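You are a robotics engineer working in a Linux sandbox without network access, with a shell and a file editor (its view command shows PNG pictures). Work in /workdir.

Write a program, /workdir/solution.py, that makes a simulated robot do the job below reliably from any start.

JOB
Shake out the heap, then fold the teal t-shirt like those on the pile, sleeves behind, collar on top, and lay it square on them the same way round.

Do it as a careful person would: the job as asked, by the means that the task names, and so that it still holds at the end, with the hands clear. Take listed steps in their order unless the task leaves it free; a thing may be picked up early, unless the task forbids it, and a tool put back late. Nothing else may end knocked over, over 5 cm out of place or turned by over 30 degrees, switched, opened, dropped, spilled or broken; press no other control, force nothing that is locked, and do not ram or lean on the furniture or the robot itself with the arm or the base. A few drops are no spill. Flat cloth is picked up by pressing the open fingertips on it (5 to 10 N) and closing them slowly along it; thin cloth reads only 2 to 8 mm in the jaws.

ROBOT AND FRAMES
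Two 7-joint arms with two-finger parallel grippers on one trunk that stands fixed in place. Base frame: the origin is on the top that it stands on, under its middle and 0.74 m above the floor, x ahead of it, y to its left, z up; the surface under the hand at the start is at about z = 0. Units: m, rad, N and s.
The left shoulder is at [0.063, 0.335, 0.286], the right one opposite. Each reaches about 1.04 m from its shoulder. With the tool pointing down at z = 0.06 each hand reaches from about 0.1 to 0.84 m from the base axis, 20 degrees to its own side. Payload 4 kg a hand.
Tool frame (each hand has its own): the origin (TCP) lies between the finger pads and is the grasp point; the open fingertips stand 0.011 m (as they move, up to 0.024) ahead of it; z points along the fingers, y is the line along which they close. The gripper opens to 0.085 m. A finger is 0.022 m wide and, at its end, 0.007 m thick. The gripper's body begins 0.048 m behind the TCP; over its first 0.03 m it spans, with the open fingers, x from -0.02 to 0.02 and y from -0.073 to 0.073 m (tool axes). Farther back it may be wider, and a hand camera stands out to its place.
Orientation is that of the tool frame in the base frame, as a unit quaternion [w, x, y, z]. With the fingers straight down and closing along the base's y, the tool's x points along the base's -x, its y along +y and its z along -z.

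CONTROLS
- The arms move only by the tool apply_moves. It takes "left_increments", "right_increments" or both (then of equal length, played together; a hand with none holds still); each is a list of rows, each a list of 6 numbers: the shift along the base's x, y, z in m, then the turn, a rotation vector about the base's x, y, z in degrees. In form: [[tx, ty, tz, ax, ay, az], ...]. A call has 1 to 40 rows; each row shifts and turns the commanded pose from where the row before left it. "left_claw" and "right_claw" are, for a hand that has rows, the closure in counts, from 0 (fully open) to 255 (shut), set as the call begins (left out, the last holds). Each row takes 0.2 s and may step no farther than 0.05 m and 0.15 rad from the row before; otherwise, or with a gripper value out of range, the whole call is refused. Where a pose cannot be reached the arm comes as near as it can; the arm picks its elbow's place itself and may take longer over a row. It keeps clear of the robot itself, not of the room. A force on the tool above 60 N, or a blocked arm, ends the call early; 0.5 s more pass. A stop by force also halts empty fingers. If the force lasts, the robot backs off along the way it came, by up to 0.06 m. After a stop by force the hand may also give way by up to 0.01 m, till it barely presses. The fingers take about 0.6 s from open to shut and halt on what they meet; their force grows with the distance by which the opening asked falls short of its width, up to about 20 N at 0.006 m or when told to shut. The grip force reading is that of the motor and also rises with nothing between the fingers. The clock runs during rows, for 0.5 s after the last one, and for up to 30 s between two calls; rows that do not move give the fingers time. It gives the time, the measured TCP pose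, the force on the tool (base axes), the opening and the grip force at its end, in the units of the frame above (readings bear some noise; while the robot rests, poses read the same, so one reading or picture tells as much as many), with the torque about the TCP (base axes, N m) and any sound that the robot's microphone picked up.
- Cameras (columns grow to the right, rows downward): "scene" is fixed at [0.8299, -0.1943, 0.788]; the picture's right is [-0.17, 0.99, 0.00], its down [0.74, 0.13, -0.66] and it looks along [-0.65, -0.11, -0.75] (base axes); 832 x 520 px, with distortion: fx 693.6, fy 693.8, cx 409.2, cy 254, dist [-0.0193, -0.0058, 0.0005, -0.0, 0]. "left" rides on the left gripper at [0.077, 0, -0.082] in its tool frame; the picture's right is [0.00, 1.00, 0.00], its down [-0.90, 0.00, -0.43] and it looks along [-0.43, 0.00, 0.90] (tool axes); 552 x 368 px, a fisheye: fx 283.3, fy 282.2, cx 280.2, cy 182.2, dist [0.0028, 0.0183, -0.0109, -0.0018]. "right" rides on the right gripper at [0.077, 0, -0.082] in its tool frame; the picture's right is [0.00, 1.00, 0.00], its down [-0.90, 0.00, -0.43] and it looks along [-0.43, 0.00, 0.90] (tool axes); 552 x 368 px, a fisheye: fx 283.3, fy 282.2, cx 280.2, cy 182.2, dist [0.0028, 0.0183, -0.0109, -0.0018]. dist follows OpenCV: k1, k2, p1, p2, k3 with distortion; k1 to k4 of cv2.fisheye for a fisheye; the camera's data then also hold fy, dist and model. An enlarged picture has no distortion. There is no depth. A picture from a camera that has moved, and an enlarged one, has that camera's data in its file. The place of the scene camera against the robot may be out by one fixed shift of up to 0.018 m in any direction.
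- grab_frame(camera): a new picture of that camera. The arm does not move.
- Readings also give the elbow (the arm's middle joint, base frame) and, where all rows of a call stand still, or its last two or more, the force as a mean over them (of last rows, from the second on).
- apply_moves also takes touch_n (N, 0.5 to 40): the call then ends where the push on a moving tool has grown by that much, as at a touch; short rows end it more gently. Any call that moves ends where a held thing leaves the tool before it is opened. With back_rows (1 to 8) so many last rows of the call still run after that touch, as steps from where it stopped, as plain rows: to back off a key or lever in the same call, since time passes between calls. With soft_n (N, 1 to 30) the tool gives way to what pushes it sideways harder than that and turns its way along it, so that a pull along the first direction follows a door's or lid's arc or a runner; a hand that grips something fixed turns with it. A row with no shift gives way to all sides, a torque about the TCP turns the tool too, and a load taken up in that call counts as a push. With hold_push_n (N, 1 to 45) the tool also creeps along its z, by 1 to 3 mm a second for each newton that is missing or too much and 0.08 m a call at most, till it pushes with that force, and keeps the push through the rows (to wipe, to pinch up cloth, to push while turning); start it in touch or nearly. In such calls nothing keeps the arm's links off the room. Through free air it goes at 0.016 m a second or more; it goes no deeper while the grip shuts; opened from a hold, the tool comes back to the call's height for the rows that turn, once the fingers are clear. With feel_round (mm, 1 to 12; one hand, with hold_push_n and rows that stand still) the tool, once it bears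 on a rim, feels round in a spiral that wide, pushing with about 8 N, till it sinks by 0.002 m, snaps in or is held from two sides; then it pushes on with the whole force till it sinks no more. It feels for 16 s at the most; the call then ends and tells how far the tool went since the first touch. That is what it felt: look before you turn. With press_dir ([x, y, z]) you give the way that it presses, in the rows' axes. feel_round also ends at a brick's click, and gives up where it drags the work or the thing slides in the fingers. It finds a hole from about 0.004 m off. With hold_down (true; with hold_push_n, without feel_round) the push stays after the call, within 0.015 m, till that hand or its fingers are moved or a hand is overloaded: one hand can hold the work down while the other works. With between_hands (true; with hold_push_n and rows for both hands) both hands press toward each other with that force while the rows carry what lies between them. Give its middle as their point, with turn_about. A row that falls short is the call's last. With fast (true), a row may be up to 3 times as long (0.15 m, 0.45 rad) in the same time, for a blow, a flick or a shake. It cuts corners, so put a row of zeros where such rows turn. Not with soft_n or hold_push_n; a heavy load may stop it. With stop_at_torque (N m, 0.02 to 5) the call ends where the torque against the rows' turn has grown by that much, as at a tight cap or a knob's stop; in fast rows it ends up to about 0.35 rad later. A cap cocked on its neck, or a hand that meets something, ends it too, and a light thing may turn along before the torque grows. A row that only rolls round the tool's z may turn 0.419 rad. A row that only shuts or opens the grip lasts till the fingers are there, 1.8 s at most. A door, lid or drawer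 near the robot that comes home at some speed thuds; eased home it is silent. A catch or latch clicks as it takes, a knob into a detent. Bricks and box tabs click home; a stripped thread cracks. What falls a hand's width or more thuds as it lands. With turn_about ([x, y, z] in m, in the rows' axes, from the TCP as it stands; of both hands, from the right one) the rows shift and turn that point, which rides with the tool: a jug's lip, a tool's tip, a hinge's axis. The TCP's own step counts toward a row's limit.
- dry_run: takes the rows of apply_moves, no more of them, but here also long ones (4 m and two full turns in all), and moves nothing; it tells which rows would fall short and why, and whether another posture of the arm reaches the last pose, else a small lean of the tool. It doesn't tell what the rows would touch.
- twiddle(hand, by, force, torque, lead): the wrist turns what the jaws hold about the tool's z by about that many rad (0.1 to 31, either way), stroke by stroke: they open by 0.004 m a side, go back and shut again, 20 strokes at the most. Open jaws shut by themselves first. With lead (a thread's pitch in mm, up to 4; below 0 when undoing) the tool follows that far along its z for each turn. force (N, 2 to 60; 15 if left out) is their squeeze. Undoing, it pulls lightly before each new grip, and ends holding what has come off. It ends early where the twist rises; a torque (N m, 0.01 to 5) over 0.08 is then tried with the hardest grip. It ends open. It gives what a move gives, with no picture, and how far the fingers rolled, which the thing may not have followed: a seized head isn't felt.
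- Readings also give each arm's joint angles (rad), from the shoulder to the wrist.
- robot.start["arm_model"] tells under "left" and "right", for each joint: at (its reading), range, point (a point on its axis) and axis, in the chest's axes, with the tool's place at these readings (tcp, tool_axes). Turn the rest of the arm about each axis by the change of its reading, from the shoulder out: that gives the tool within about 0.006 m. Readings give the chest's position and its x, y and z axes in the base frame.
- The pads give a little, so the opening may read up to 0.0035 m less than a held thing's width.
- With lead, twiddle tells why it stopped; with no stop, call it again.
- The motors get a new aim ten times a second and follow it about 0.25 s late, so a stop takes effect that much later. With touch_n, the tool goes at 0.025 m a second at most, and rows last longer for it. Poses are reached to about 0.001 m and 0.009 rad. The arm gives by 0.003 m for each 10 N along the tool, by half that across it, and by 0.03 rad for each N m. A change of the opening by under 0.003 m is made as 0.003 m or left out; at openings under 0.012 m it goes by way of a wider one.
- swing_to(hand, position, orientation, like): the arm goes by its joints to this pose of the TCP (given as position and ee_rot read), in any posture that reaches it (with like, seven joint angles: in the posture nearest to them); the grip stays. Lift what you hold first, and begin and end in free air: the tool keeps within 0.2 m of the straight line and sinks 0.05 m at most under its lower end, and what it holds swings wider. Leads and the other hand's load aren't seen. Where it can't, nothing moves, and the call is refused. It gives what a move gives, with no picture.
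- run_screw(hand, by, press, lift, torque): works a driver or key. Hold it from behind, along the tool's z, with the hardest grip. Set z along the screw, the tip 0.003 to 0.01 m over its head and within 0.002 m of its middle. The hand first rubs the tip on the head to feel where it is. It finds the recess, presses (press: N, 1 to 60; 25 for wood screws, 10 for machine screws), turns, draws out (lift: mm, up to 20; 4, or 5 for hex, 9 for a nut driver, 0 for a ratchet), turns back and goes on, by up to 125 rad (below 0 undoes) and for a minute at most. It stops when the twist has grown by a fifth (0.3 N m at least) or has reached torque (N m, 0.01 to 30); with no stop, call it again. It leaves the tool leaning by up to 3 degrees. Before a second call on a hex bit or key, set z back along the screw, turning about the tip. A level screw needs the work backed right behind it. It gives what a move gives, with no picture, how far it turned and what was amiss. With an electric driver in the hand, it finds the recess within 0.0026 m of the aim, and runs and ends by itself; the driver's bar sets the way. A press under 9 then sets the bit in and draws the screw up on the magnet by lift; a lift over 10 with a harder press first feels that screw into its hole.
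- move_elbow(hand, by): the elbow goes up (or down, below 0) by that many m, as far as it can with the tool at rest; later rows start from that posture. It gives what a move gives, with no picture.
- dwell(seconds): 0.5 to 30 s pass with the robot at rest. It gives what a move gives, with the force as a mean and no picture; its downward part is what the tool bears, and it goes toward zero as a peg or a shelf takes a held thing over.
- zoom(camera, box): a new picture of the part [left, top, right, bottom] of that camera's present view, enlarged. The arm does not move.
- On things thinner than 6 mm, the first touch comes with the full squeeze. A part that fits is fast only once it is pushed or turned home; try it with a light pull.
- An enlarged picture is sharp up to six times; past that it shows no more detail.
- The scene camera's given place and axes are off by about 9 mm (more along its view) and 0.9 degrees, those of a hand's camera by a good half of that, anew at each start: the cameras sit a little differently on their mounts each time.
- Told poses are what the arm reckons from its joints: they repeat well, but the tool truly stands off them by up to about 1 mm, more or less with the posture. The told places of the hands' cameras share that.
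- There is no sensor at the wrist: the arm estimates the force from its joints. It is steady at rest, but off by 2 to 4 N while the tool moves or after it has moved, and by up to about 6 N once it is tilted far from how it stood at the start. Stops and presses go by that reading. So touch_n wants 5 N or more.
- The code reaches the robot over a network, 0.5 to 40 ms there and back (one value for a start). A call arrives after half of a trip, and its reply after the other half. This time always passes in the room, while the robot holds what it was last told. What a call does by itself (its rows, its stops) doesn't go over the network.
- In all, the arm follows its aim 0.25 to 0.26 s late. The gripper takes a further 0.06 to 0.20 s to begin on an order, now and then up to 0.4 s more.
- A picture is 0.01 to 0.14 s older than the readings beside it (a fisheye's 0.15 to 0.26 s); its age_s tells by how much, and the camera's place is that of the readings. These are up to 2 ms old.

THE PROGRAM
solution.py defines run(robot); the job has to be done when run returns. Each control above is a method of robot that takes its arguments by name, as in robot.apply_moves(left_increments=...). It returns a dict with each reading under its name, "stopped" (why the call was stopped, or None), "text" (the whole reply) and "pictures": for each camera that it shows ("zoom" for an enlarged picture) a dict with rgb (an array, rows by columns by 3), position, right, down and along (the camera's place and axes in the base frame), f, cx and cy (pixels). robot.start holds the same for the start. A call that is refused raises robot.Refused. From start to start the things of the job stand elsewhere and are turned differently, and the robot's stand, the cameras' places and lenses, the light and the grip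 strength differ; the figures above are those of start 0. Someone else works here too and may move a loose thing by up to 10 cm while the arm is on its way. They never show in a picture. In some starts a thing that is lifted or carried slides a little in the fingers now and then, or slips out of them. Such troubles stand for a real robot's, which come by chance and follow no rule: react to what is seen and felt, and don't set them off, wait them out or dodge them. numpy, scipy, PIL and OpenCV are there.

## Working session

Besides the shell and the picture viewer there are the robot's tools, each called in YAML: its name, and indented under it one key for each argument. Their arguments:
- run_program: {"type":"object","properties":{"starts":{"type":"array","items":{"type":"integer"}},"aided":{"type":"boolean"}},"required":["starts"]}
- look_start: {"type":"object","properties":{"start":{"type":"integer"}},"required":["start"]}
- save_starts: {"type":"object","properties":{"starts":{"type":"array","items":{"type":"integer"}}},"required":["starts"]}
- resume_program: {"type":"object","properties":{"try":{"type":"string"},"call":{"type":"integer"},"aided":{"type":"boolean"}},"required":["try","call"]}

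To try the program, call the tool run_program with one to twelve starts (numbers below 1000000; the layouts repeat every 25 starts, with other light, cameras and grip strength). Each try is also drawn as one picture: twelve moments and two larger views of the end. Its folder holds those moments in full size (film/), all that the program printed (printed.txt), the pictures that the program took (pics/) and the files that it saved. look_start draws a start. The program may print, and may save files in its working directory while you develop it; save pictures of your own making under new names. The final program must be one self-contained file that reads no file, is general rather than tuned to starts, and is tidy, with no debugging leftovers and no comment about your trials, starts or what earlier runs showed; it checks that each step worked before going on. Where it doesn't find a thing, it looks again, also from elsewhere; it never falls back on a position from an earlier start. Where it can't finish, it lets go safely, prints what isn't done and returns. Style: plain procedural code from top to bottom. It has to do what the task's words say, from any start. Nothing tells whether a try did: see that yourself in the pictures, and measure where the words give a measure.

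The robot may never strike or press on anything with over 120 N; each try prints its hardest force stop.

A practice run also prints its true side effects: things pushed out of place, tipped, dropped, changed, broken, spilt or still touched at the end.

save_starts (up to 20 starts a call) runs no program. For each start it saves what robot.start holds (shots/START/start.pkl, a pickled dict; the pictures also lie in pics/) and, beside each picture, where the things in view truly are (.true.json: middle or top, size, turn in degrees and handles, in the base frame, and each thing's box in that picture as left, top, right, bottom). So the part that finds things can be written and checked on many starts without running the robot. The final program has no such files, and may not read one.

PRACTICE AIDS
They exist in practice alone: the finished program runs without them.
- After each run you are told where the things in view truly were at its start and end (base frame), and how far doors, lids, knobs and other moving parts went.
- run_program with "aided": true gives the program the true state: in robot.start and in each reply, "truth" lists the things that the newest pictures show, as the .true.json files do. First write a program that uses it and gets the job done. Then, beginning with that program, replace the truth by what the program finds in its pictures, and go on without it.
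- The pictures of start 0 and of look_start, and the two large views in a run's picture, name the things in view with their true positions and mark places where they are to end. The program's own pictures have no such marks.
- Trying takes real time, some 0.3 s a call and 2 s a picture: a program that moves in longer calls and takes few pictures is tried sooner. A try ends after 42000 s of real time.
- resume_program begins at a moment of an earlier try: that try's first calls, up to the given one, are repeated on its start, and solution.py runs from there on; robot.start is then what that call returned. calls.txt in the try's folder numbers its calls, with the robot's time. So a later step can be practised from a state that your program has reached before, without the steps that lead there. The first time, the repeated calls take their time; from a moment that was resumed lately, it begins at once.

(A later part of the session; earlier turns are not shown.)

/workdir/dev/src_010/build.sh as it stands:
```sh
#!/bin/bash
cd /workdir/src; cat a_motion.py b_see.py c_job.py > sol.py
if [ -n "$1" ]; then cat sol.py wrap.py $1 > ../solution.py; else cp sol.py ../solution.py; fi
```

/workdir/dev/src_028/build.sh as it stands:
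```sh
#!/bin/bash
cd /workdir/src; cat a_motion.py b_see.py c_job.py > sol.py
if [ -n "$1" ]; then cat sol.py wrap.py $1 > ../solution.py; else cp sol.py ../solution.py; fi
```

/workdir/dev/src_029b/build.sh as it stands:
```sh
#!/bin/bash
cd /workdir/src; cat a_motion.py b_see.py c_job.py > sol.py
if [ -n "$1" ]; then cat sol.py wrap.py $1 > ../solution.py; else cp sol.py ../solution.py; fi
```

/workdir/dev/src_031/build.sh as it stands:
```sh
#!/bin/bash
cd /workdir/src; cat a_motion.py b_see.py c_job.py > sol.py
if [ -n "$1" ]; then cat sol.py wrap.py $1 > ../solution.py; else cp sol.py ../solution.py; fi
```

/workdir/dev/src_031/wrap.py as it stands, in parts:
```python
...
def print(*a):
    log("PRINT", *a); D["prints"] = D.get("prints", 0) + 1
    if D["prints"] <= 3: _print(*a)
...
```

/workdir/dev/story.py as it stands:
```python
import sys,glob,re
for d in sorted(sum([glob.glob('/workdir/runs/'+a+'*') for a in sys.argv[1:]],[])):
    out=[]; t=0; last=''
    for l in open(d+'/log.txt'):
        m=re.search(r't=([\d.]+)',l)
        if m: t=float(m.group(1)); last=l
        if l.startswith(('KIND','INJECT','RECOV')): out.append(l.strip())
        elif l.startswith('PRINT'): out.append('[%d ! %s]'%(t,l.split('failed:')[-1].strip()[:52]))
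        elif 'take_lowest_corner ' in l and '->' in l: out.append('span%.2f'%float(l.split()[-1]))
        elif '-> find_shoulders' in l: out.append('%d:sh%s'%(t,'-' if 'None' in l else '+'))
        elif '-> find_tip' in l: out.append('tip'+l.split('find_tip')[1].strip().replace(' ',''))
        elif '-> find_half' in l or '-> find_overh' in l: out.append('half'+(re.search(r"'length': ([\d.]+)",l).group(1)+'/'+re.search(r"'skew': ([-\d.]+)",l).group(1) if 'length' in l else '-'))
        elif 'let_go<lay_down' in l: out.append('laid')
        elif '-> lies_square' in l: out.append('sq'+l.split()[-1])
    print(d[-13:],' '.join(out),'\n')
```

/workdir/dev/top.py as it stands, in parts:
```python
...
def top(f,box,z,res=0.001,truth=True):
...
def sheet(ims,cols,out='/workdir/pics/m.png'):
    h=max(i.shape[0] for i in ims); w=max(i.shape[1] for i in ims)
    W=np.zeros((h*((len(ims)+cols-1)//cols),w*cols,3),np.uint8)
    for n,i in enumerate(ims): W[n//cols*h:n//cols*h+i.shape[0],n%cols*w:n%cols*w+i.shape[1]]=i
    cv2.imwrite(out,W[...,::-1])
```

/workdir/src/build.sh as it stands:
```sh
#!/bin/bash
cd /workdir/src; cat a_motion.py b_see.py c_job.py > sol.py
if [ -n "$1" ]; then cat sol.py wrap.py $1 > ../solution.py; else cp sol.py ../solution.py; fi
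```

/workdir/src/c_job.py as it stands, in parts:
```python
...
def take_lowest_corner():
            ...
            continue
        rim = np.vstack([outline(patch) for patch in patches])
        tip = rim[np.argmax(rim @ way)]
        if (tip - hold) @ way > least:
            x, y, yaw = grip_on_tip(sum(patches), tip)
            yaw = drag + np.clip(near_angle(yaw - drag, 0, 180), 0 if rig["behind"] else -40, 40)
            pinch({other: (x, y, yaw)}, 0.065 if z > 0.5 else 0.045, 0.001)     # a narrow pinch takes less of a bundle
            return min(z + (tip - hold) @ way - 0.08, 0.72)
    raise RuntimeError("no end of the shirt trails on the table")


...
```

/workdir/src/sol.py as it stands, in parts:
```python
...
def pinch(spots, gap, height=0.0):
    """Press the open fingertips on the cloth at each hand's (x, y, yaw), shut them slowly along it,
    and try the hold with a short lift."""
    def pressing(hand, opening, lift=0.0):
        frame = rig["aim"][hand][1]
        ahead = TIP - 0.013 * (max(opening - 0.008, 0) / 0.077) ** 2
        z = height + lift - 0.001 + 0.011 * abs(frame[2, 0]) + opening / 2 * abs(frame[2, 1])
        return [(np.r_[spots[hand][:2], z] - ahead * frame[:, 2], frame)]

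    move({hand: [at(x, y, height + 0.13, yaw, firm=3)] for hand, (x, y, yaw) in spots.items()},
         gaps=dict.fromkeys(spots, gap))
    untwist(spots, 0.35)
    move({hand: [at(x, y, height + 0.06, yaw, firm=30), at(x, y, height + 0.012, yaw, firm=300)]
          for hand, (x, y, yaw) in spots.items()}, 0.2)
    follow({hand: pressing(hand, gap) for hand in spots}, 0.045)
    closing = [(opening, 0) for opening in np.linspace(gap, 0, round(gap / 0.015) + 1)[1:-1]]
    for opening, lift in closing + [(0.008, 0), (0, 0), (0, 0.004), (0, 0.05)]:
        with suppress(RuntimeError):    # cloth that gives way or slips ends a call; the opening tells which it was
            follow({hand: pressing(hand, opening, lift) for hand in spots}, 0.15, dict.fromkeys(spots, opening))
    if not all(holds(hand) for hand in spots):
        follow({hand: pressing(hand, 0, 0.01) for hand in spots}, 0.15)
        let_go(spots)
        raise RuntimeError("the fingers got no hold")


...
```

```bash
cd /workdir/src; ./build.sh; python ../dev/story.py 036 | sed 's/no end of the shirt trails on the table/no end/g; s/the fingers got no hold/nohold/g' | grep .
```

```text
036_start1600 KIND heap0 tip[0.23,-0.222] INJECT heap0 [77 ! injected drop] tip[0.368,-0.142] span0.69 153:sh- tip[0.498,-0.516] laid span0.72 249:sh- tip[0.56,-0.656] laid span0.72 347:sh+ half0.3607/0.0229 RECOVERED [386 ! PRINT dev time limit] 
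036_start1601 KIND heap1 tip[0.228,-0.218] INJECT heap1 [75 ! injected drop] tip[0.352,-0.188] [102 ! nohold] tip[0.328,-0.24] span0.39 laid span0.64 271:sh- tip[0.404,-0.222] span0.72 349:sh- tip[0.538,-0.638] laid span0.72 435:sh+ half0.3603/0.0139 RECOVERED [479 ! PRINT dev time limit] 
036_start1602 KIND rope tip[0.228,-0.226] span0.72 INJECT rope True 140:sh- INJECT rope True tip[0.556,-0.49] laid [191 ! nohold] [212 ! nohold] [234 ! nohold] [254 ! nohold] [276 ! nohold] [297 ! nohold] [319 ! nohold] [341 ! nohold] [345 ! PRINT Not done: the shirt is not folded neatly, and ] 
036_start1603 KIND heap0 tip[0.236,-0.224] INJECT heap0 [102 ! injected drop] tip[0.26,-0.136] span0.34 laid [266 ! no end] [314 ! no end] laid tip[0.152,-0.094] [391 ! no end] span0.68 452:sh- tip[0.46,-0.138] span0.69 520:sh+ half- tip[0.374,-0.216] [620 ! PRINT dev time limit] 
036_start1604 KIND heap2 tip[0.23,-0.218] INJECT heap2 [74 ! injected drop] tip[0.506,-0.194] span0.70 150:sh+ half0.3623/0.0069 RECOVERED [191 ! PRINT dev time limit] 
036_start1605 KIND slipL tip[0.232,-0.218] span0.67 110:sh+ INJECT slipL [127 ! injected slip] laid span0.72 206:sh+ half- tip[0.406,-0.676] laid span0.58 358:sh+ half0.368/0.0502 RECOVERED [396 ! PRINT dev time limit] 
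036_start1606 KIND half tip[0.232,-0.224] span0.72 138:sh+ INJECT half tip[0.32,-0.216] span0.67 256:sh+ half- tip[0.382,-0.236] span0.68 366:sh- tip[0.338,-0.514] laid span0.31 laid span0.33 laid [625 ! PRINT dev time limit] 
036_start1607 KIND slipR tip[0.23,-0.22] span0.67 114:sh+ half0.3444/0.0062 INJECT slipR [185 ! injected slip] [229 ! stopped in row 3 (left hand): the held thing left th] tip[0.218,-0.106] span0.68 315:sh- tip[0.468,-0.61] laid span0.65 414:sh- tip[0.426,-0.632] laid span0.67 507:sh- tip[0.548,-0.622] laid span0.72 612:sh- tip[0.496,-0.712] [621 ! PRINT dev time limit] 
036_start1608 KIND half tip[0.226,-0.222] span0.67 114:sh+ INJECT half tip[0.314,-0.084] span0.68 215:sh- tip[0.42,-0.558] laid span0.63 320:sh- tip[0.48,-0.348] span0.69 395:sh- tip[0.102,-0.73] laid span0.68 498:sh+ half- tip[0.4,-0.684] laid [620 ! PRINT dev time limit] 
036_start1609 KIND final tip[0.226,-0.224] span0.70 113:sh+ half0.3557/0.0296 sqTrue INJECT final span0.36 laid span0.51 laid span0.72 427:sh- tip[0.506,-0.368] laid span0.68 542:sh- tip[0.496,-0.334] span0.72 [620 ! PRINT dev time limit] 
036_start1610 KIND drop tip[0.228,-0.224] span0.67 111:sh+ half0.3441/-0.0259 INJECT drop [182 ! injected slip] half- tip[0.534,-0.17] span0.33 laid span0.62 340:sh- tip[0.404,-0.284] span0.72 408:sh- tip[0.54,-0.646] laid span0.72 508:sh+ half0.3567/0.0442 RECOVERED [548 ! PRINT dev time limit] 
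036_start1618 KIND final tip[0.234,-0.22] span0.72 133:sh+ half0.3522/0 sqTrue INJECT final [278 ! no end] [325 ! no end] laid tip[0.13,-0.098] [397 ! no end] [444 ! no end] laid tip[0.166,-0.09] [515 ! no end] [562 ! no end] laid tip[0.164,-0.096] [622 ! PRINT dev time limit] 
```

View /workdir/runs/036_start1602/film.png

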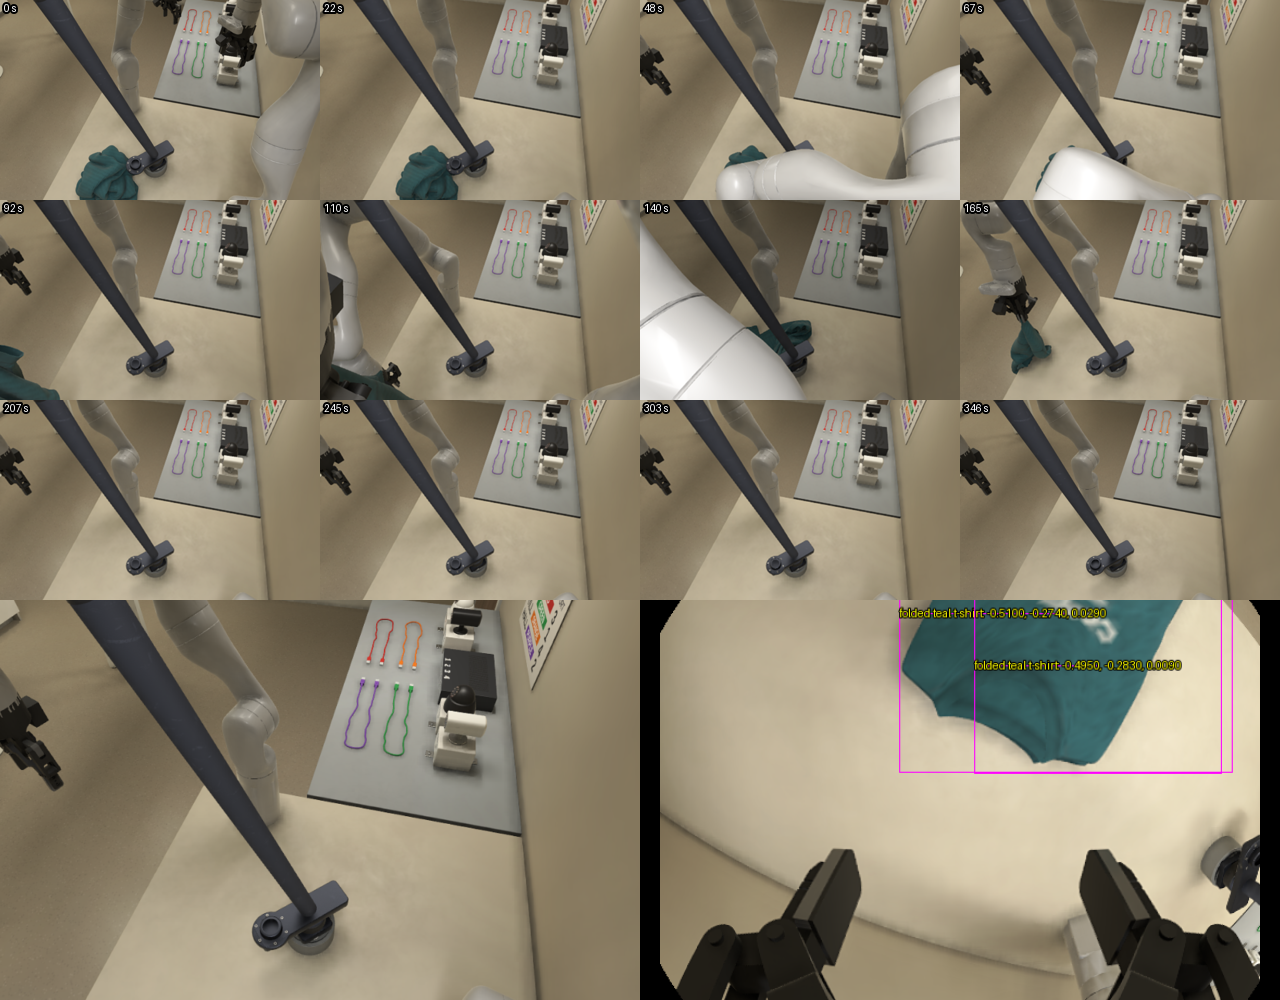

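```bash
cd /workdir/runs; grep -E "find_table_edge" 036_start16{02,03,06,18,00}/log.txt; awk '/t=14[0-9]|t=1[5-8][0-9]/' 036_start1602/log.txt | sed 's/ q\[[^]]*\]//g' | cut -c1-170 | head -40; cat ../dev/run1.py
```

```text
036_start1602/log.txt:  -> find_table_edge 0.576
036_start1603/log.txt:  -> find_table_edge 0.58
036_start1606/log.txt:  -> find_table_edge 0.574
036_start1618/log.txt:  -> find_table_edge 0.574
036_start1600/log.txt:  -> find_table_edge 0.576
[1371s t=140.5 c71] dwell wait<look_down | l [ 0.681 -0.429  0.325] F[ 2 -1 -1] g84.8/0 | r [ 0.335 -0.1    0.483] F[ 0 -1 -2] g85.1/0
[1400s t=142.3 c73]  pick_up<next_step | l [ 0.535 -0.48   0.274] F[-1  1 -1] g84.8/0 | r [0.197 0.193 0.323] F[-2 -1 -2] g85.1/0
[1444s t=145.4 c74] swing_to swing<swing_to_point | l [ 0.535 -0.48   0.274] F[ 0  0 -2] g84.8/0 | r [0.199 0.193 0.324] F[-1 -2 -2] g85.1/0
[1461s t=146.6 c75]  pinch<pick_up | l [ 0.535 -0.48   0.156] F[-1  0 -1] g74.9/0 | r [0.199 0.193 0.324] F[-1 -2 -2] g85.1/0
[1480s t=147.9 c76]  pinch<pick_up | l [ 0.536 -0.48   0.038] F[ 2  0 -1] g74.9/0 | r [0.199 0.193 0.324] F[-1 -2 -2] g85.1/0
[1498s t=149.0 c77]  pinch<pick_up | l [ 0.536 -0.479  0.017] F[1 1 2] g75.6/1 | r [0.199 0.193 0.324] F[-1 -2 -2] g85.1/0
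[1517s t=150.2 c78]  pinch<pick_up | l [ 0.536 -0.478  0.021] F[0 0 1] g60.7/1 | r [0.199 0.193 0.324] F[-1 -2 -2] g85.1/0
[1536s t=151.4 c79]  pinch<pick_up | l [ 0.536 -0.479  0.024] F[ 0 -1  2] g45.2/1 | r [0.199 0.193 0.324] F[-1 -2 -2] g85.1/0
[1552s t=152.6 c80]  pinch<pick_up | l [ 0.537 -0.479  0.026] F[ 1 -1  2] g28.7/0 | r [0.199 0.193 0.324] F[-1 -2 -2] g85.1/0
[1570s t=153.8 c81]  pinch<pick_up | l [ 0.537 -0.479  0.027] F[0 0 1] g12.9/1 | r [0.199 0.193 0.324] F[-1 -1 -2] g85.1/0
[1585s t=154.7 c82]  pinch<pick_up | l [ 0.537 -0.479  0.027] F[0 0 2] g6.9/2 | r [0.199 0.193 0.324] F[-1 -2 -2] g85.1/0
[1602s t=155.6 c83]  pinch<pick_up | l [ 0.537 -0.479  0.026] F[0 1 3] g3.6/27 | r [0.199 0.193 0.324] F[-1 -2 -2] g85.1/0
[1616s t=156.3 c84]  pinch<pick_up | l [ 0.536 -0.479  0.03 ] F[ 0  0 -2] g3.6/28 | r [0.199 0.193 0.324] F[-1 -2 -2] g85.1/0
[1633s t=157.2 c85]  pinch<pick_up | l [ 0.537 -0.479  0.076] F[ 1  0 -1] g3.6/27 | r [0.199 0.193 0.324] F[-1 -2 -2] g85.1/0
[1764s t=164.7 c86]  lay_down<next_step | l [ 0.5   -0.373  0.287] F[ 1  0 -2] g3.6/27 | r [0.2   0.194 0.324] F[ 0  0 -1] g85.1/0
[1803s t=166.8 c87]  lay_down<next_step | l [ 0.44  -0.1    0.044] F[-2  2  0] g3.6/27 | r [0.2   0.194 0.324] F[ 0  0 -1] g85.1/0
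[1825s t=167.9 c88]  set_jaws<let_go | l [ 0.44  -0.1    0.044] F[ 0  1 -1] g40.3/0 | r [0.2   0.194 0.324] F[ 0  0 -2] g85.1/0
[1851s t=169.8 c89]  let_go<lay_down | l [ 0.44  -0.1    0.173] F[1 0 0] g40.3/0 | r [0.2   0.194 0.324] F[ 0  0 -2] g85.1/0
[1852s t=172.6 c90]  pick_up<next_step | l [ 0.68  -0.428  0.324] F[ 0  0 -2] g40.3/0 | r [ 0.44  -0.099  0.274] F[-1 -1 -1] g85.1/0
[1853s t=174.2 c91]  pinch<pick_up | l [ 0.68  -0.428  0.324] F[ 0  0 -3] g40.3/0 | r [ 0.44  -0.1    0.157] F[ 0  0 -1] g75.2/0
[1855s t=176.8 c92] swing_to swing<swing_to_point | l [ 0.68  -0.428  0.324] F[ 0  0 -3] g40.3/0 | r [ 0.44  -0.1    0.156] F[ 0  0 -2] g75.2/0
[1856s t=177.9 c93]  pinch<pick_up | l [ 0.68  -0.428  0.324] F[ 0  0 -3] g40.3/0 | r [ 0.44  -0.1    0.038] F[-1  0  1] g75.2/0
[1856s t=179.0 c94]  pinch<pick_up | l [ 0.68  -0.428  0.324] F[ 0  0 -3] g40.3/0 | r [ 0.44  -0.1    0.015] F[-1 -2  2] g75.2/0
[1857s t=180.2 c95]  pinch<pick_up | l [ 0.68  -0.428  0.324] F[ 0 -1 -3] g40.3/0 | r [ 0.44 -0.1   0.02] F[-1 -1 -2] g60.1/0
[1858s t=180.9 c96]  pinch<pick_up | l [ 0.68  -0.428  0.324] F[ 0  0 -3] g40.3/0 | r [ 0.44  -0.1    0.022] F[-1 -1 -2] g45.2/0
[1858s t=182.1 c97]  pinch<pick_up | l [ 0.68  -0.428  0.324] F[ 0 -1 -3] g40.3/0 | r [ 0.44  -0.1    0.025] F[-1 -2 -2] g30.0/0
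[1859s t=183.3 c98]  pinch<pick_up | l [ 0.68  -0.428  0.324] F[ 0  0 -3] g40.3/0 | r [ 0.44  -0.1    0.026] F[-1 -1 -2] g15.2/0
[1860s t=184.6 c99]  pinch<pick_up | l [ 0.68  -0.428  0.324] F[ 0  0 -3] g40.3/0 | r [ 0.44  -0.1    0.026] F[-1 -1 -2] g8.3/0
[1861s t=185.5 c100]  pinch<pick_up | l [ 0.68  -0.428  0.324] F[ 0 -1 -3] g40.3/0 | r [ 0.44  -0.1    0.025] F[-1 -1 -2] g0.0/20
[1861s t=186.2 c101]  pinch<pick_up | l [ 0.68  -0.428  0.324] F[ 0 -1 -3] g40.3/0 | r [ 0.44  -0.1    0.029] F[ 0 -1 -2] g0.0/20
[1862s t=187.3 c102]  pinch<pick_up | l [ 0.68  -0.428  0.324] F[ 0 -1 -3] g40.3/0 | r [ 0.44  -0.1    0.076] F[-1 -2 -1] g0.0/21
[1863s t=188.2 c103]  pinch<pick_up | l [ 0.68  -0.428  0.324] F[ 0  0 -3] g40.3/0 | r [ 0.44  -0.1    0.035] F[0 0 0] g0.0/20
[1864s t=189.3 c104]  set_jaws<let_go | l [ 0.68  -0.428  0.324] F[ 0 -1 -3] g40.3/0 | r [ 0.44  -0.1    0.035] F[0 0 0] g39.9/0
"""all pictures of a run after the survey, in plan view"""
import sys,glob,re; sys.path.insert(0,'/workdir/dev')
from top import *
ims=[]; res=float(sys.argv[1]); cols=int(sys.argv[2])
for a in sys.argv[3:]:
    name,*lim=a.split(':'); lo,hi=(int(lim[0]),int(lim[1])) if lim else (7,99)
    d=glob.glob('/workdir/runs/'+name)[0]; L=open(d+'/log.txt').read().split('\n'); idx=[i for i,l in enumerate(L) if re.match(r'\s+p\d+_',l)]
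    for i,j in zip(idx,idx[1:]+[len(L)]):
        tag=L[i].split()[0]; g=[eval(l.split('grip_on_tip')[1]) for l in L[i:j] if '-> grip_on_tip' in l]
        if not lo<=int(tag[1:4])<=hi or (tag.endswith(('shake_out','heap','pile','survey')) and not g): continue
        box=(-0.02,0.64,-0.76,0.1); im=top(f'{d}/{tag}.pkl',box,0.006,res); px=lambda q:(int(round((q[1]-box[2])/res)),int(round((q[0]-box[0])/res)))
        for x,y,yaw in g: cv2.circle(im,px((x,y)),3,(255,0,255),-1)
        ims.append(im)
sheet(ims,cols)
```

```bash
cd /workdir/dev; cat top.py; python run1.py 0.003 5 036_start1607:9:99 036_start1608:10:99 036_start1600:9:99 2>&1 | tail -3; python -c "
from PIL import Image; print(Image.open('/workdir/pics/m.png').size)"
```

```text
import sys,pickle
sys.path.insert(0,'/workdir/dev')
from l1 import *
def top(f,box,z,res=0.001,truth=True):
    p,T=pickle.load(open(f,'rb'))
    im=ortho(p,*box,z=z,res=res)
    im=np.ascontiguousarray(np.clip(255*(im/255.)**0.75,0,255).astype(np.uint8))
    px=lambda q:(int(round((q[1]-box[2])/res)),int(round((q[0]-box[0])/res)))
    for x in np.arange(np.ceil(box[0]*10)/10,box[1],0.1):
        cv2.putText(im,'%.1f'%x,(2,px((x,0))[1]),0,0.4,(255,0,0))
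        for y in np.arange(np.ceil(box[2]*10)/10,box[3],0.1):
            cv2.drawMarker(im,px((x,y)),(255,0,0),cv2.MARKER_CROSS,5); cv2.putText(im,'%.1f'%y,(px((0,y))[0],12),0,0.4,(255,0,0))
    for t in (T or []) if truth else []:
        if 'own_corners' in t:
            for i,q in enumerate(t['own_corners']+[t['neck']]): cv2.putText(im,'hhssn'[i],px(q),0,0.5,(255,255,0)); cv2.circle(im,px(q),2,(255,255,0),-1)
        elif t['centre'][2]>0.02:
            R=RZ(t['yaw'])[:2,:2]
            c=[px(V(*t['centre'][:2])+R@V(a*t['size'][0]/2,b*t['size'][1]/2)) for a,b in((1,1),(1,-1),(-1,-1),(-1,1))]
            cv2.polylines(im,[np.array(c)],True,(255,0,255))
    cv2.putText(im,'/'.join(f.split('/')[-2:])[:-4],(30,im.shape[0]-6),0,0.45,(255,0,0))
    return im
def sheet(ims,cols,out='/workdir/pics/m.png'):
    h=max(i.shape[0] for i in ims); w=max(i.shape[1] for i in ims)
    W=np.zeros((h*((len(ims)+cols-1)//cols),w*cols,3),np.uint8)
    for n,i in enumerate(ims): W[n//cols*h:n//cols*h+i.shape[0],n%cols*w:n%cols*w+i.shape[1]]=i
    cv2.imwrite(out,W[...,::-1])
(1435, 1540)
```

View /workdir/pics/m.png

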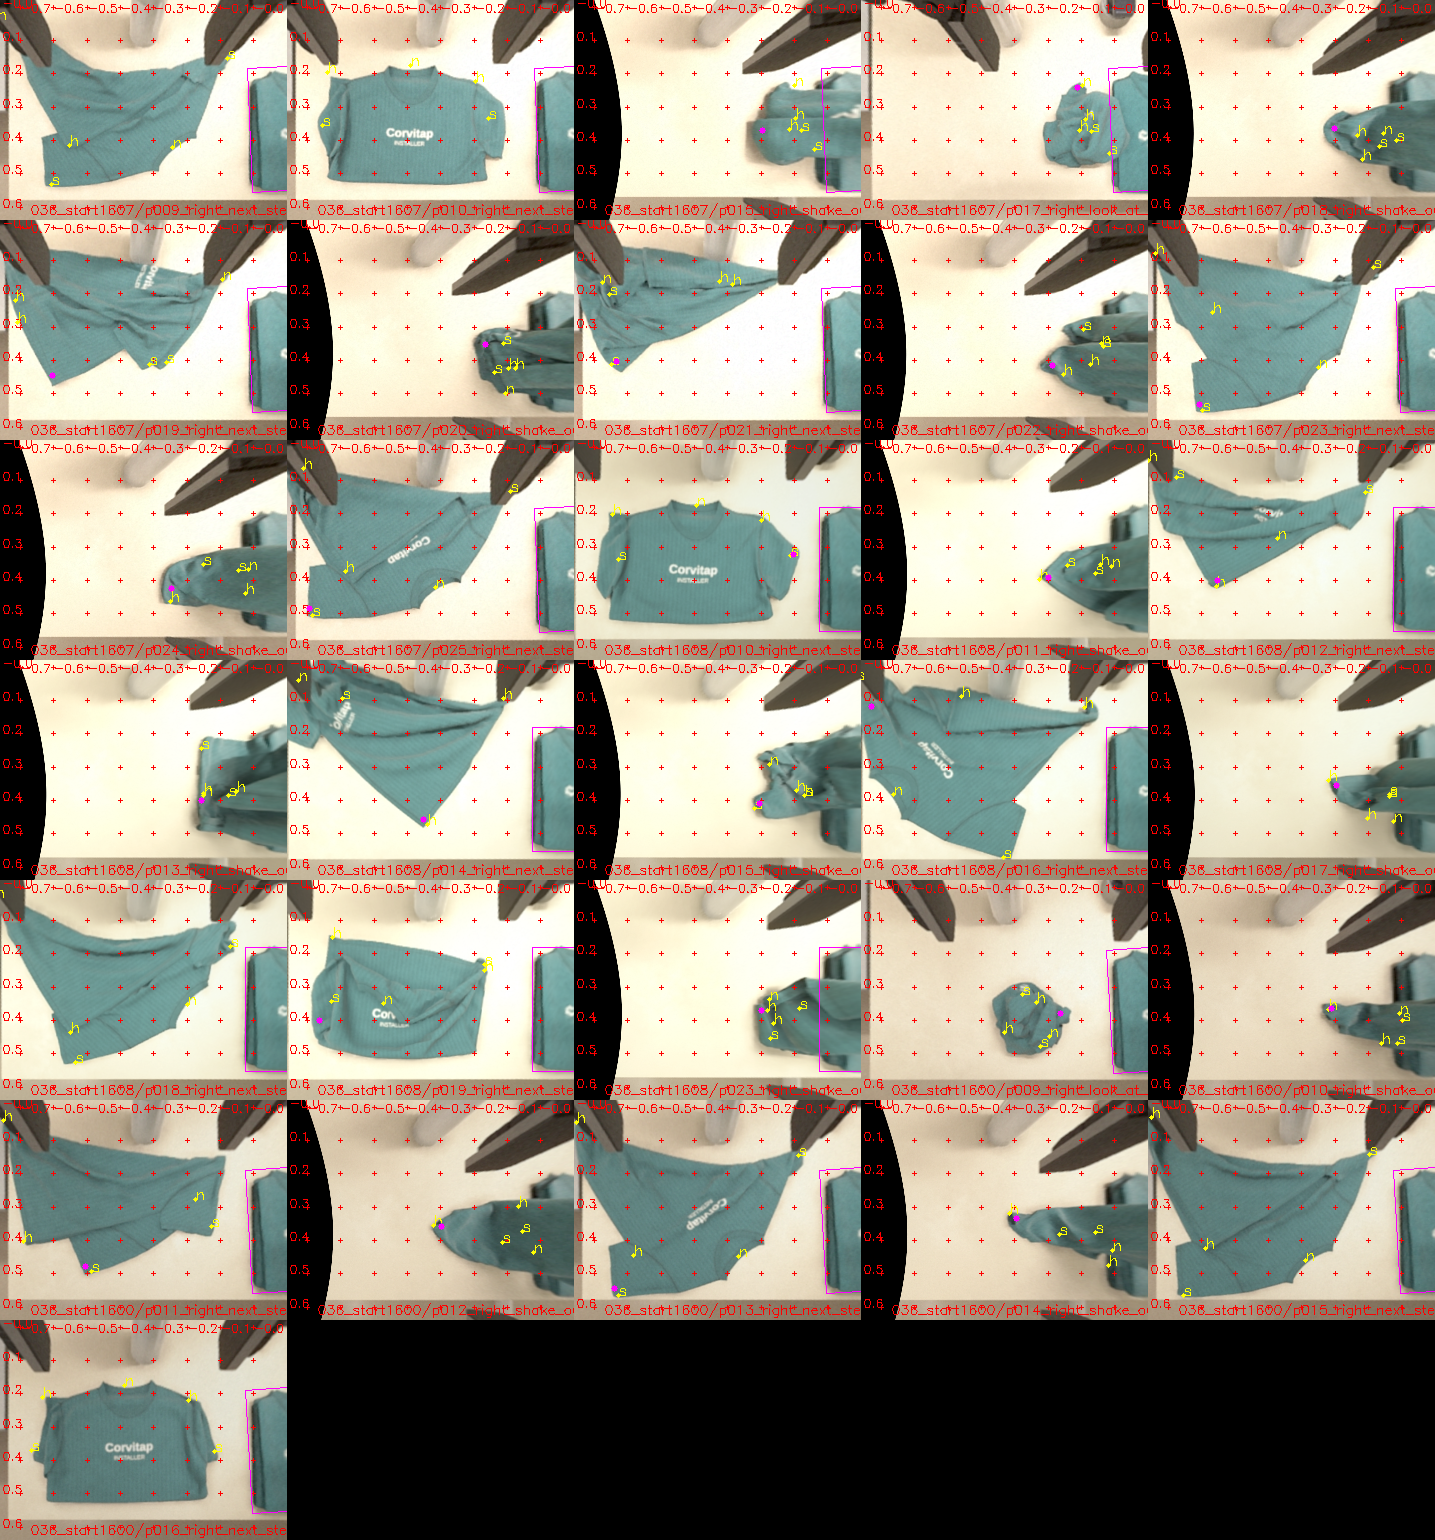

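```bash
cd /workdir/dev; cat > run2.py <<'EOF'
import sys,glob; sys.path.insert(0,'/workdir/dev')
from top import *
ims=[]; res=float(sys.argv[1]); cols=int(sys.argv[2])
for a in sys.argv[3:]:
    name,lo,hi=a.split(':')
    for f in sorted(glob.glob('/workdir/runs/'+name+'/p0*.pkl')):
        if int(lo)<=int(f.split('/')[-1][1:4])<=int(hi): ims.append(top(f,(-0.02,0.64,-0.6,0.3),0.006,res))
sheet(ims,cols)
EOF
python run2.py 0.003 5 036_start1618:12:32 036_start1603:9:17; python -c "
from PIL import Image; print(Image.open('/workdir/pics/m.png').size)"
```

```text
(1500, 1320)
```

View /workdir/pics/m.png

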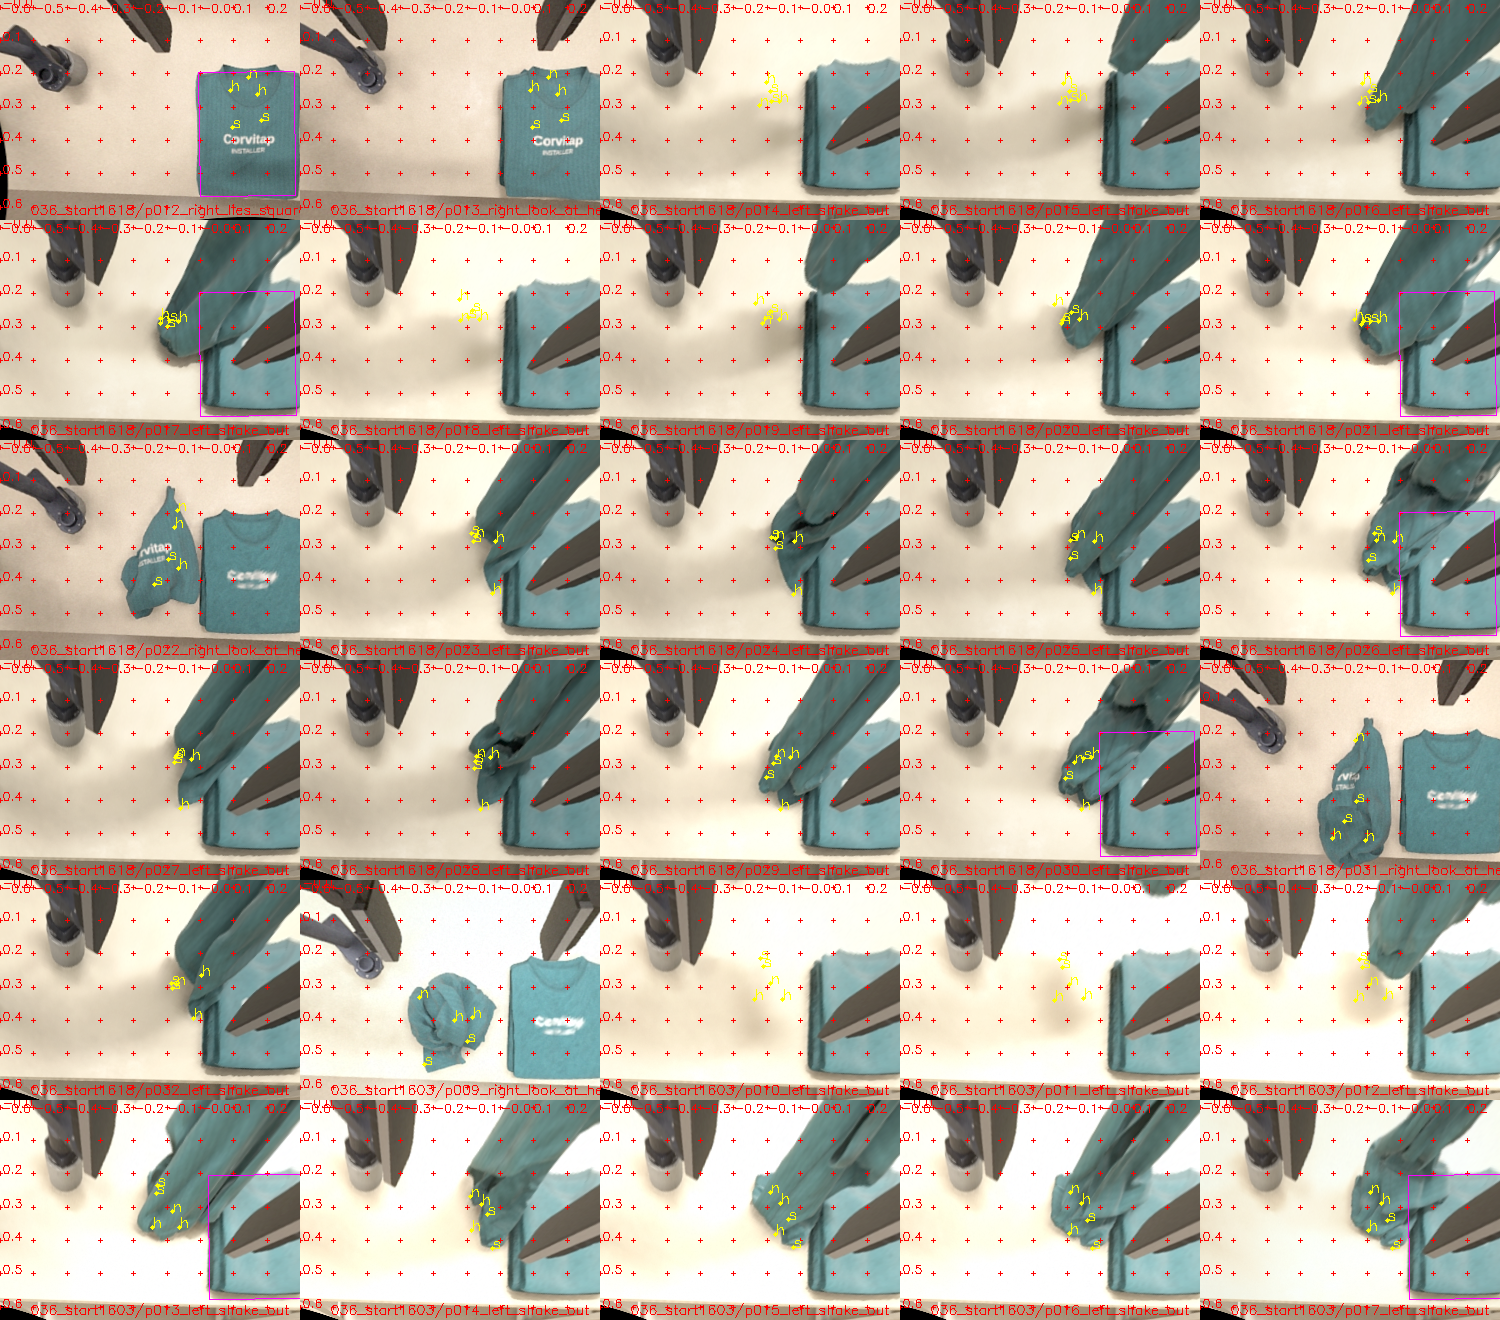

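```bash
cd /workdir/dev; sed -i 's/box=(-0.02,0.64,-0.76,0.1)/box=(-0.02,0.64,-0.64,0.36) if int(d.split("start")[-1])%25 in (2,3,6,18) else (-0.02,0.64,-0.76,0.1)/' run1.py; python run1.py 0.0028 4 036_start1606:8:99 036_start1603:24:99 036_start1602:8:10; python -c "
from PIL import Image; print(Image.open('/workdir/pics/m.png').size)"
```

```text
(1432, 1180)
```

View /workdir/pics/m.png

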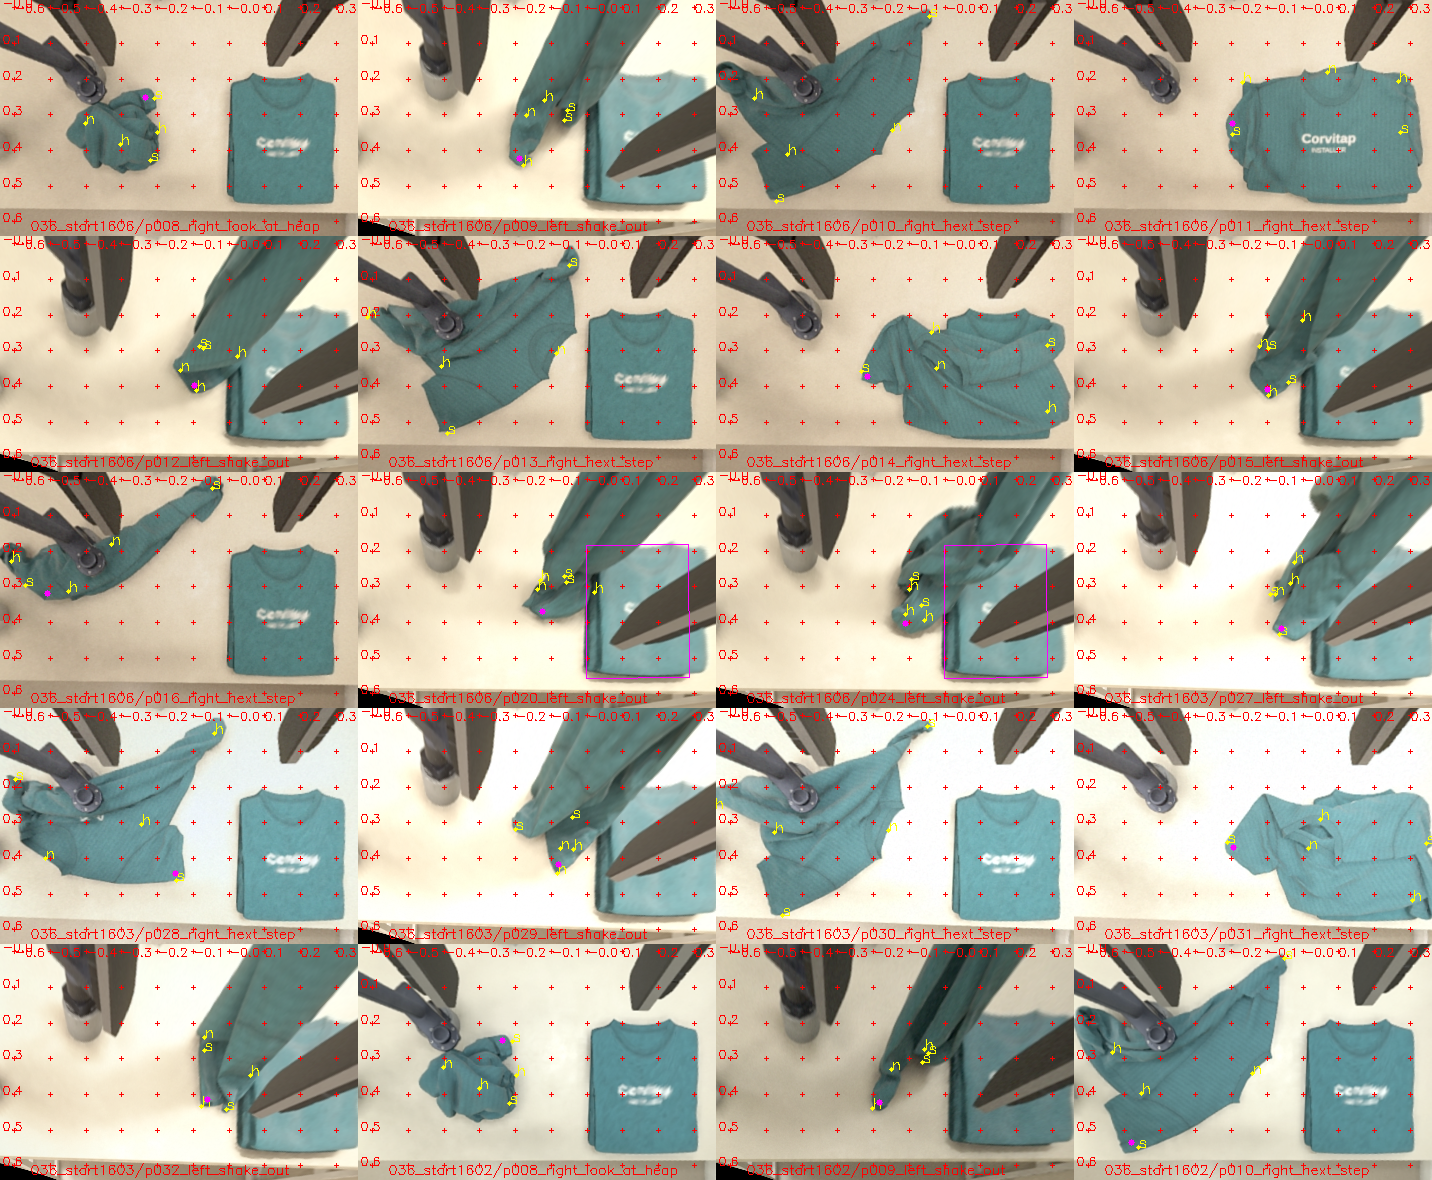

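```bash
cd /workdir/dev; mkdir -p src_036; cp ../src/*.py src_036/; cat mock2.py; cat m9.py | head -50
```

```text
"""kinematic mock with the true room: wall, mast, joint limits"""
import inspect, sys, os, pickle, importlib.util, numpy as np, cv2, traceback
from scipy.spatial.transform import Rotation as Rot
sys.path.insert(0,'/workdir/dev')
import emu
from ikfit import step
from mock import load
np.set_printoptions(precision=2,suppress=True,linewidth=220,legacy='1.25')
H=emu.HANDS
MAST=np.vstack([np.linspace([-.022,0,.13,.02],[-.155,0,.68,.025],20),np.linspace([.03,0,.13,.022],[-.12,0,.13,.022],6),[[0,0,.04,.045],[-.15,0,.76,.035],[-.115,.04,.83,.065],[-.115,-.04,.83,.065]]])
LAMP=np.vstack([np.linspace([.078,-.235,1.25,.035],[.078,.372,1.25,.035],30),np.linspace([-.26,-.155,1.26,.02],[.078,-.155,1.26,.02],15),np.linspace([-.26,.292,1.26,.02],[.078,.292,1.26,.02],15),np.linspace([.09,-1.05,1.25,.035],[.09,-1.6,1.25,.035],20)])
class Robot:
    class Refused(Exception): pass
    def __init__(s,start=0,quiet=False):
        s.start=pickle.load(open(f'/workdir/shots/{start}/start.pkl','rb')); emu.set_arms(s.start); s.turned=start%25 in(2,3,6,18)
        s.q={h:np.array(s.start[h+'_joint angles'],float) for h in H}; s.cmd={h:emu.fk(h,s.q[h])[:2] for h in H}; s.t=0; s.gap={h:0.085 for h in H}; s.n=0; s.quiet=quiet; s.bad=[]
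    def T(s,p): return p[...,:3]@emu.RZ(135)+[0.2,-0.4,0] if s.turned else p[...,:3]
    def read(s):
        r={'t':s.t,'stopped':None,'text':'','pictures':{}}
        for h in H:
            p,R=emu.fk(h,s.q[h])[:2]; q=Rot.from_matrix(R).as_quat()
            r.update({h+'_position':list(p),h+'_ee_rot':[q[3],*q[:3]],h+'_ft_force':[0,0,0],h+'_finger_gap':s.gap[h],h+'_gripper_force':0,h+'_joint angles':list(s.q[h])})
        return r
    def begin(s): s.m=dict(lamp=9,gap=9,wall=9,ml=9,mr=9,ll=9,lr=9); s.j={}
    def check(s):
        b={h:emu.balls(h,s.q[h]) for h in H}; m=s.m
        m['gap']=min(m['gap'],emu.gapof(*b.values()))
        for h in H:
            m['wall']=min(m['wall'],(s.T(b[h])[:,0]-b[h][:,3]).min()+0.26); m['m'+h[0]]=min(m['m'+h[0]],emu.gapof(b[h],MAST))
            m['lamp']=min(m['lamp'],emu.gapof(np.c_[s.T(b[h]),b[h][:,3]],LAMP))
            lo,hi=emu.S['arm'][h]['range'].T; room=np.minimum(hi-s.q[h],s.q[h]-lo)
            if room.min()<m['l'+h[0]]: m['l'+h[0]]=room.min(); s.j[h]=room.argmin()+1
    def end(s,what):
        s.n+=1; m=s.m; who=[x.function for x in inspect.stack(0) if x.function not in ('end','apply_moves','play','follow','move','swing_to','swing','swing_to_point','swing_to_joints')][0]
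        bad=m['lamp']<0.04 or m['gap']<0.015 or m['wall']<0.03 or min(m['ml'],m['mr'])<0.012 or min(m['ll'],m['lr'])<-0.02 or 'BAD' in what
        line=f"{s.n:3d} t={s.t:5.1f} {who[:12]:12s} {what} gap {m['gap']:.2f} wall {m['wall']:.2f} lamp {m['lamp']:.2f} mast {m['ml']:.3f} {m['mr']:.3f} lim j{s.j['left']} {m['ll']:.2f} j{s.j['right']} {m['lr']:.2f} "+' '.join(f"{s.T(s.cmd[h][0])} {np.degrees(np.arccos(-s.cmd[h][1][2,2].clip(-1,1))):.0f} {np.round(s.q[h],1)}" for h in H).replace('  ',' ').replace('[ ','[')+(' <<<<' if bad else '')
        if bad: s.bad.append(line)
        if not s.quiet and (bad or what not in('r 1',)): print(line)
        return s.read()
    def apply_moves(s,**k):
        n=max(len(k.get(h+'_increments',[])) for h in H); assert 1<=n<=40; f=3 if k.get('fast') else 1; s.begin()
        for h in H:
            if h+'_claw' in k: assert h+'_increments' in k; s.gap[h]=max(0.004,0.085*(1-k[h+'_claw']/255))
        for i in range(n):
            for h in H:
                if h+'_increments' not in k: continue
                r=np.array(k[h+'_increments'][i],float); assert np.linalg.norm(r[:3])<=0.05*f+1e-6 and np.radians(np.linalg.norm(r[3:]))<=0.15*f+1e-6,r
                p,R=s.cmd[h]; s.cmd[h]=(p+r[:3],cv2.Rodrigues(np.radians(r[3:]))[0]@R)
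                s.q[h]=step(h,step(h,s.q[h],p+r[:3]/2,cv2.Rodrigues(np.radians(r[3:])/2)[0]@R,it=3),*s.cmd[h],it=3)
            s.check()
        s.t+=0.2*n+0.5; return s.end(f'r{n:2d}')
    def swing_to(s,hand,position,orientation,like):
        o=orientation; a=s.cmd[hand][0]; s.cmd[hand]=(np.array(position),Rot.from_quat([*o[1:],o[0]]).as_matrix()); b=s.cmd[hand][0]
        q0=s.q[hand]; q1=step(hand,np.array(like),*s.cmd[hand],it=20); s.begin(); dev=0; sink=0
        for f in np.linspace(0,1,15):
            s.q[hand]=q0+f*(q1-q0); s.check(); p=emu.fk(hand,s.q[hand])[0]
            dev=max(dev,np.linalg.norm(np.linspace(a,b,50)-p,axis=1).min()); sink=max(sink,min(a[2],b[2])-p[2])
        s.t+=0.8+abs(q0-q1).max()/0.35
        return s.end(f'swing d{dev:.2f} off{abs(q1-like).max():.2f}'+(' BAD' if dev>0.19 or sink>0.045 else ''))
    def dwell(s,seconds): s.t+=seconds; return s.read()
def scenario(m,start,py,yaw,quiet=False,px=0.365):
    r=Robot(start,quiet); st=m.STEPS; m.STEPS=0; m.print=lambda *a:None; m.run(r); m.STEPS=st
    def W(p):
        p=np.r_[p[:2],0.]; return m.to_work((p-[0.2,-0.4,0])@emu.RZ(-135) if r.turned else p)[:2]
    r.W=W
    def fp(*a):
        mid=W([px,py]); y=m.bearing(W(np.array([px,py])+m.axes(yaw)[0])-mid)
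        return dict(middle=mid,yaw=y,length=.347,width=.27,top=.038,near=mid[1]-.138,slant=90,print=mid+np.array([[.02,-.04],[.02,.04]])@m.axes(y))
    m.find_pile=fp; m.true_up_camera=lambda *a:0.038; m.find_table_edge=lambda p:0.575; m.take_picture=lambda h:h; m.plan_view=lambda p,z:p
    return r
def blob(m,c,rad=0.04): return (np.linalg.norm(m.PLAN-c,axis=-1)<rad).astype(np.uint8)
if __name__=='__main__':
    m=load('/workdir/src/sol.py'); start,py,yaw=int(sys.argv[1]),float(sys.argv[2]),float(sys.argv[3]); r=scenario(m,start,py,yaw,len(sys.argv)>4)
    try:
        m.survey(); m.pick_up(*r.W([0.25,-0.234]),130)
        m.teal_patches=lambda *a:[blob(m,m.where('right')[:2]+[0.13,-0.05] if r.turned else m.where('left')[:2]+[0.04,-0.11])]
        m.shake_out(); m.look_beside(0.43,-0.39)
        m.fold_in_half({'right':(0.2,-0.085,-12),'left':(0.5,-0.35,-70)} if r.turned else {'left':(0.23,-0.145,-20),'right':(0.5,-0.44,-76)},0.357,0); m.look_beside(0.43,-0.39)
        m.fold_onto_pile(dict(fold=np.array([0.52,0.06 if r.turned else -0.4]),yaw=0,length=.357,skew=0)); m.look_down(m.rig["pile"]["middle"][1],0.42); m.stand_clear()
    except RuntimeError as e: print('FAIL',e,[f'{f.name}:{f.lineno}' for f in traceback.extract_tb(e.__traceback__)][1:-2])
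    if r.quiet: print(start,py,yaw,'t',round(r.t)); print(*r.bad,sep='\n')
from mock2 import *
m=load('/workdir/src/sol.py'); start,py,yaw=int(sys.argv[1]),float(sys.argv[2]),float(sys.argv[3]); r=scenario(m,start,py,yaw,True)
hang,ang=float(sys.argv[4]),float(sys.argv[5])
try:
    m.survey(); m.pick_up(*r.W([0.04,-0.08] if r.turned else [0.15,-0.09]),130); lead=m.rig['lead']; other=m.OTHER[lead]
    m.teal_patches=lambda *a:[blob(m,m.where(lead)[:2]+m.axes(ang)[0]*(hang-m.where(lead)[2]-0.04))]
    print(m.shake_out()); m.pick_up(*m.lay_down(other),-90); m.shake(); m.lay_down(lead)
except RuntimeError as e: print('FAIL',e,[f'{f.name}:{f.lineno}' for f in traceback.extract_tb(e.__traceback__)][1:-2])
print(sys.argv[1:],'t',round(r.t)); print(*[b[:170] for b in r.bad],sep='\n')
```

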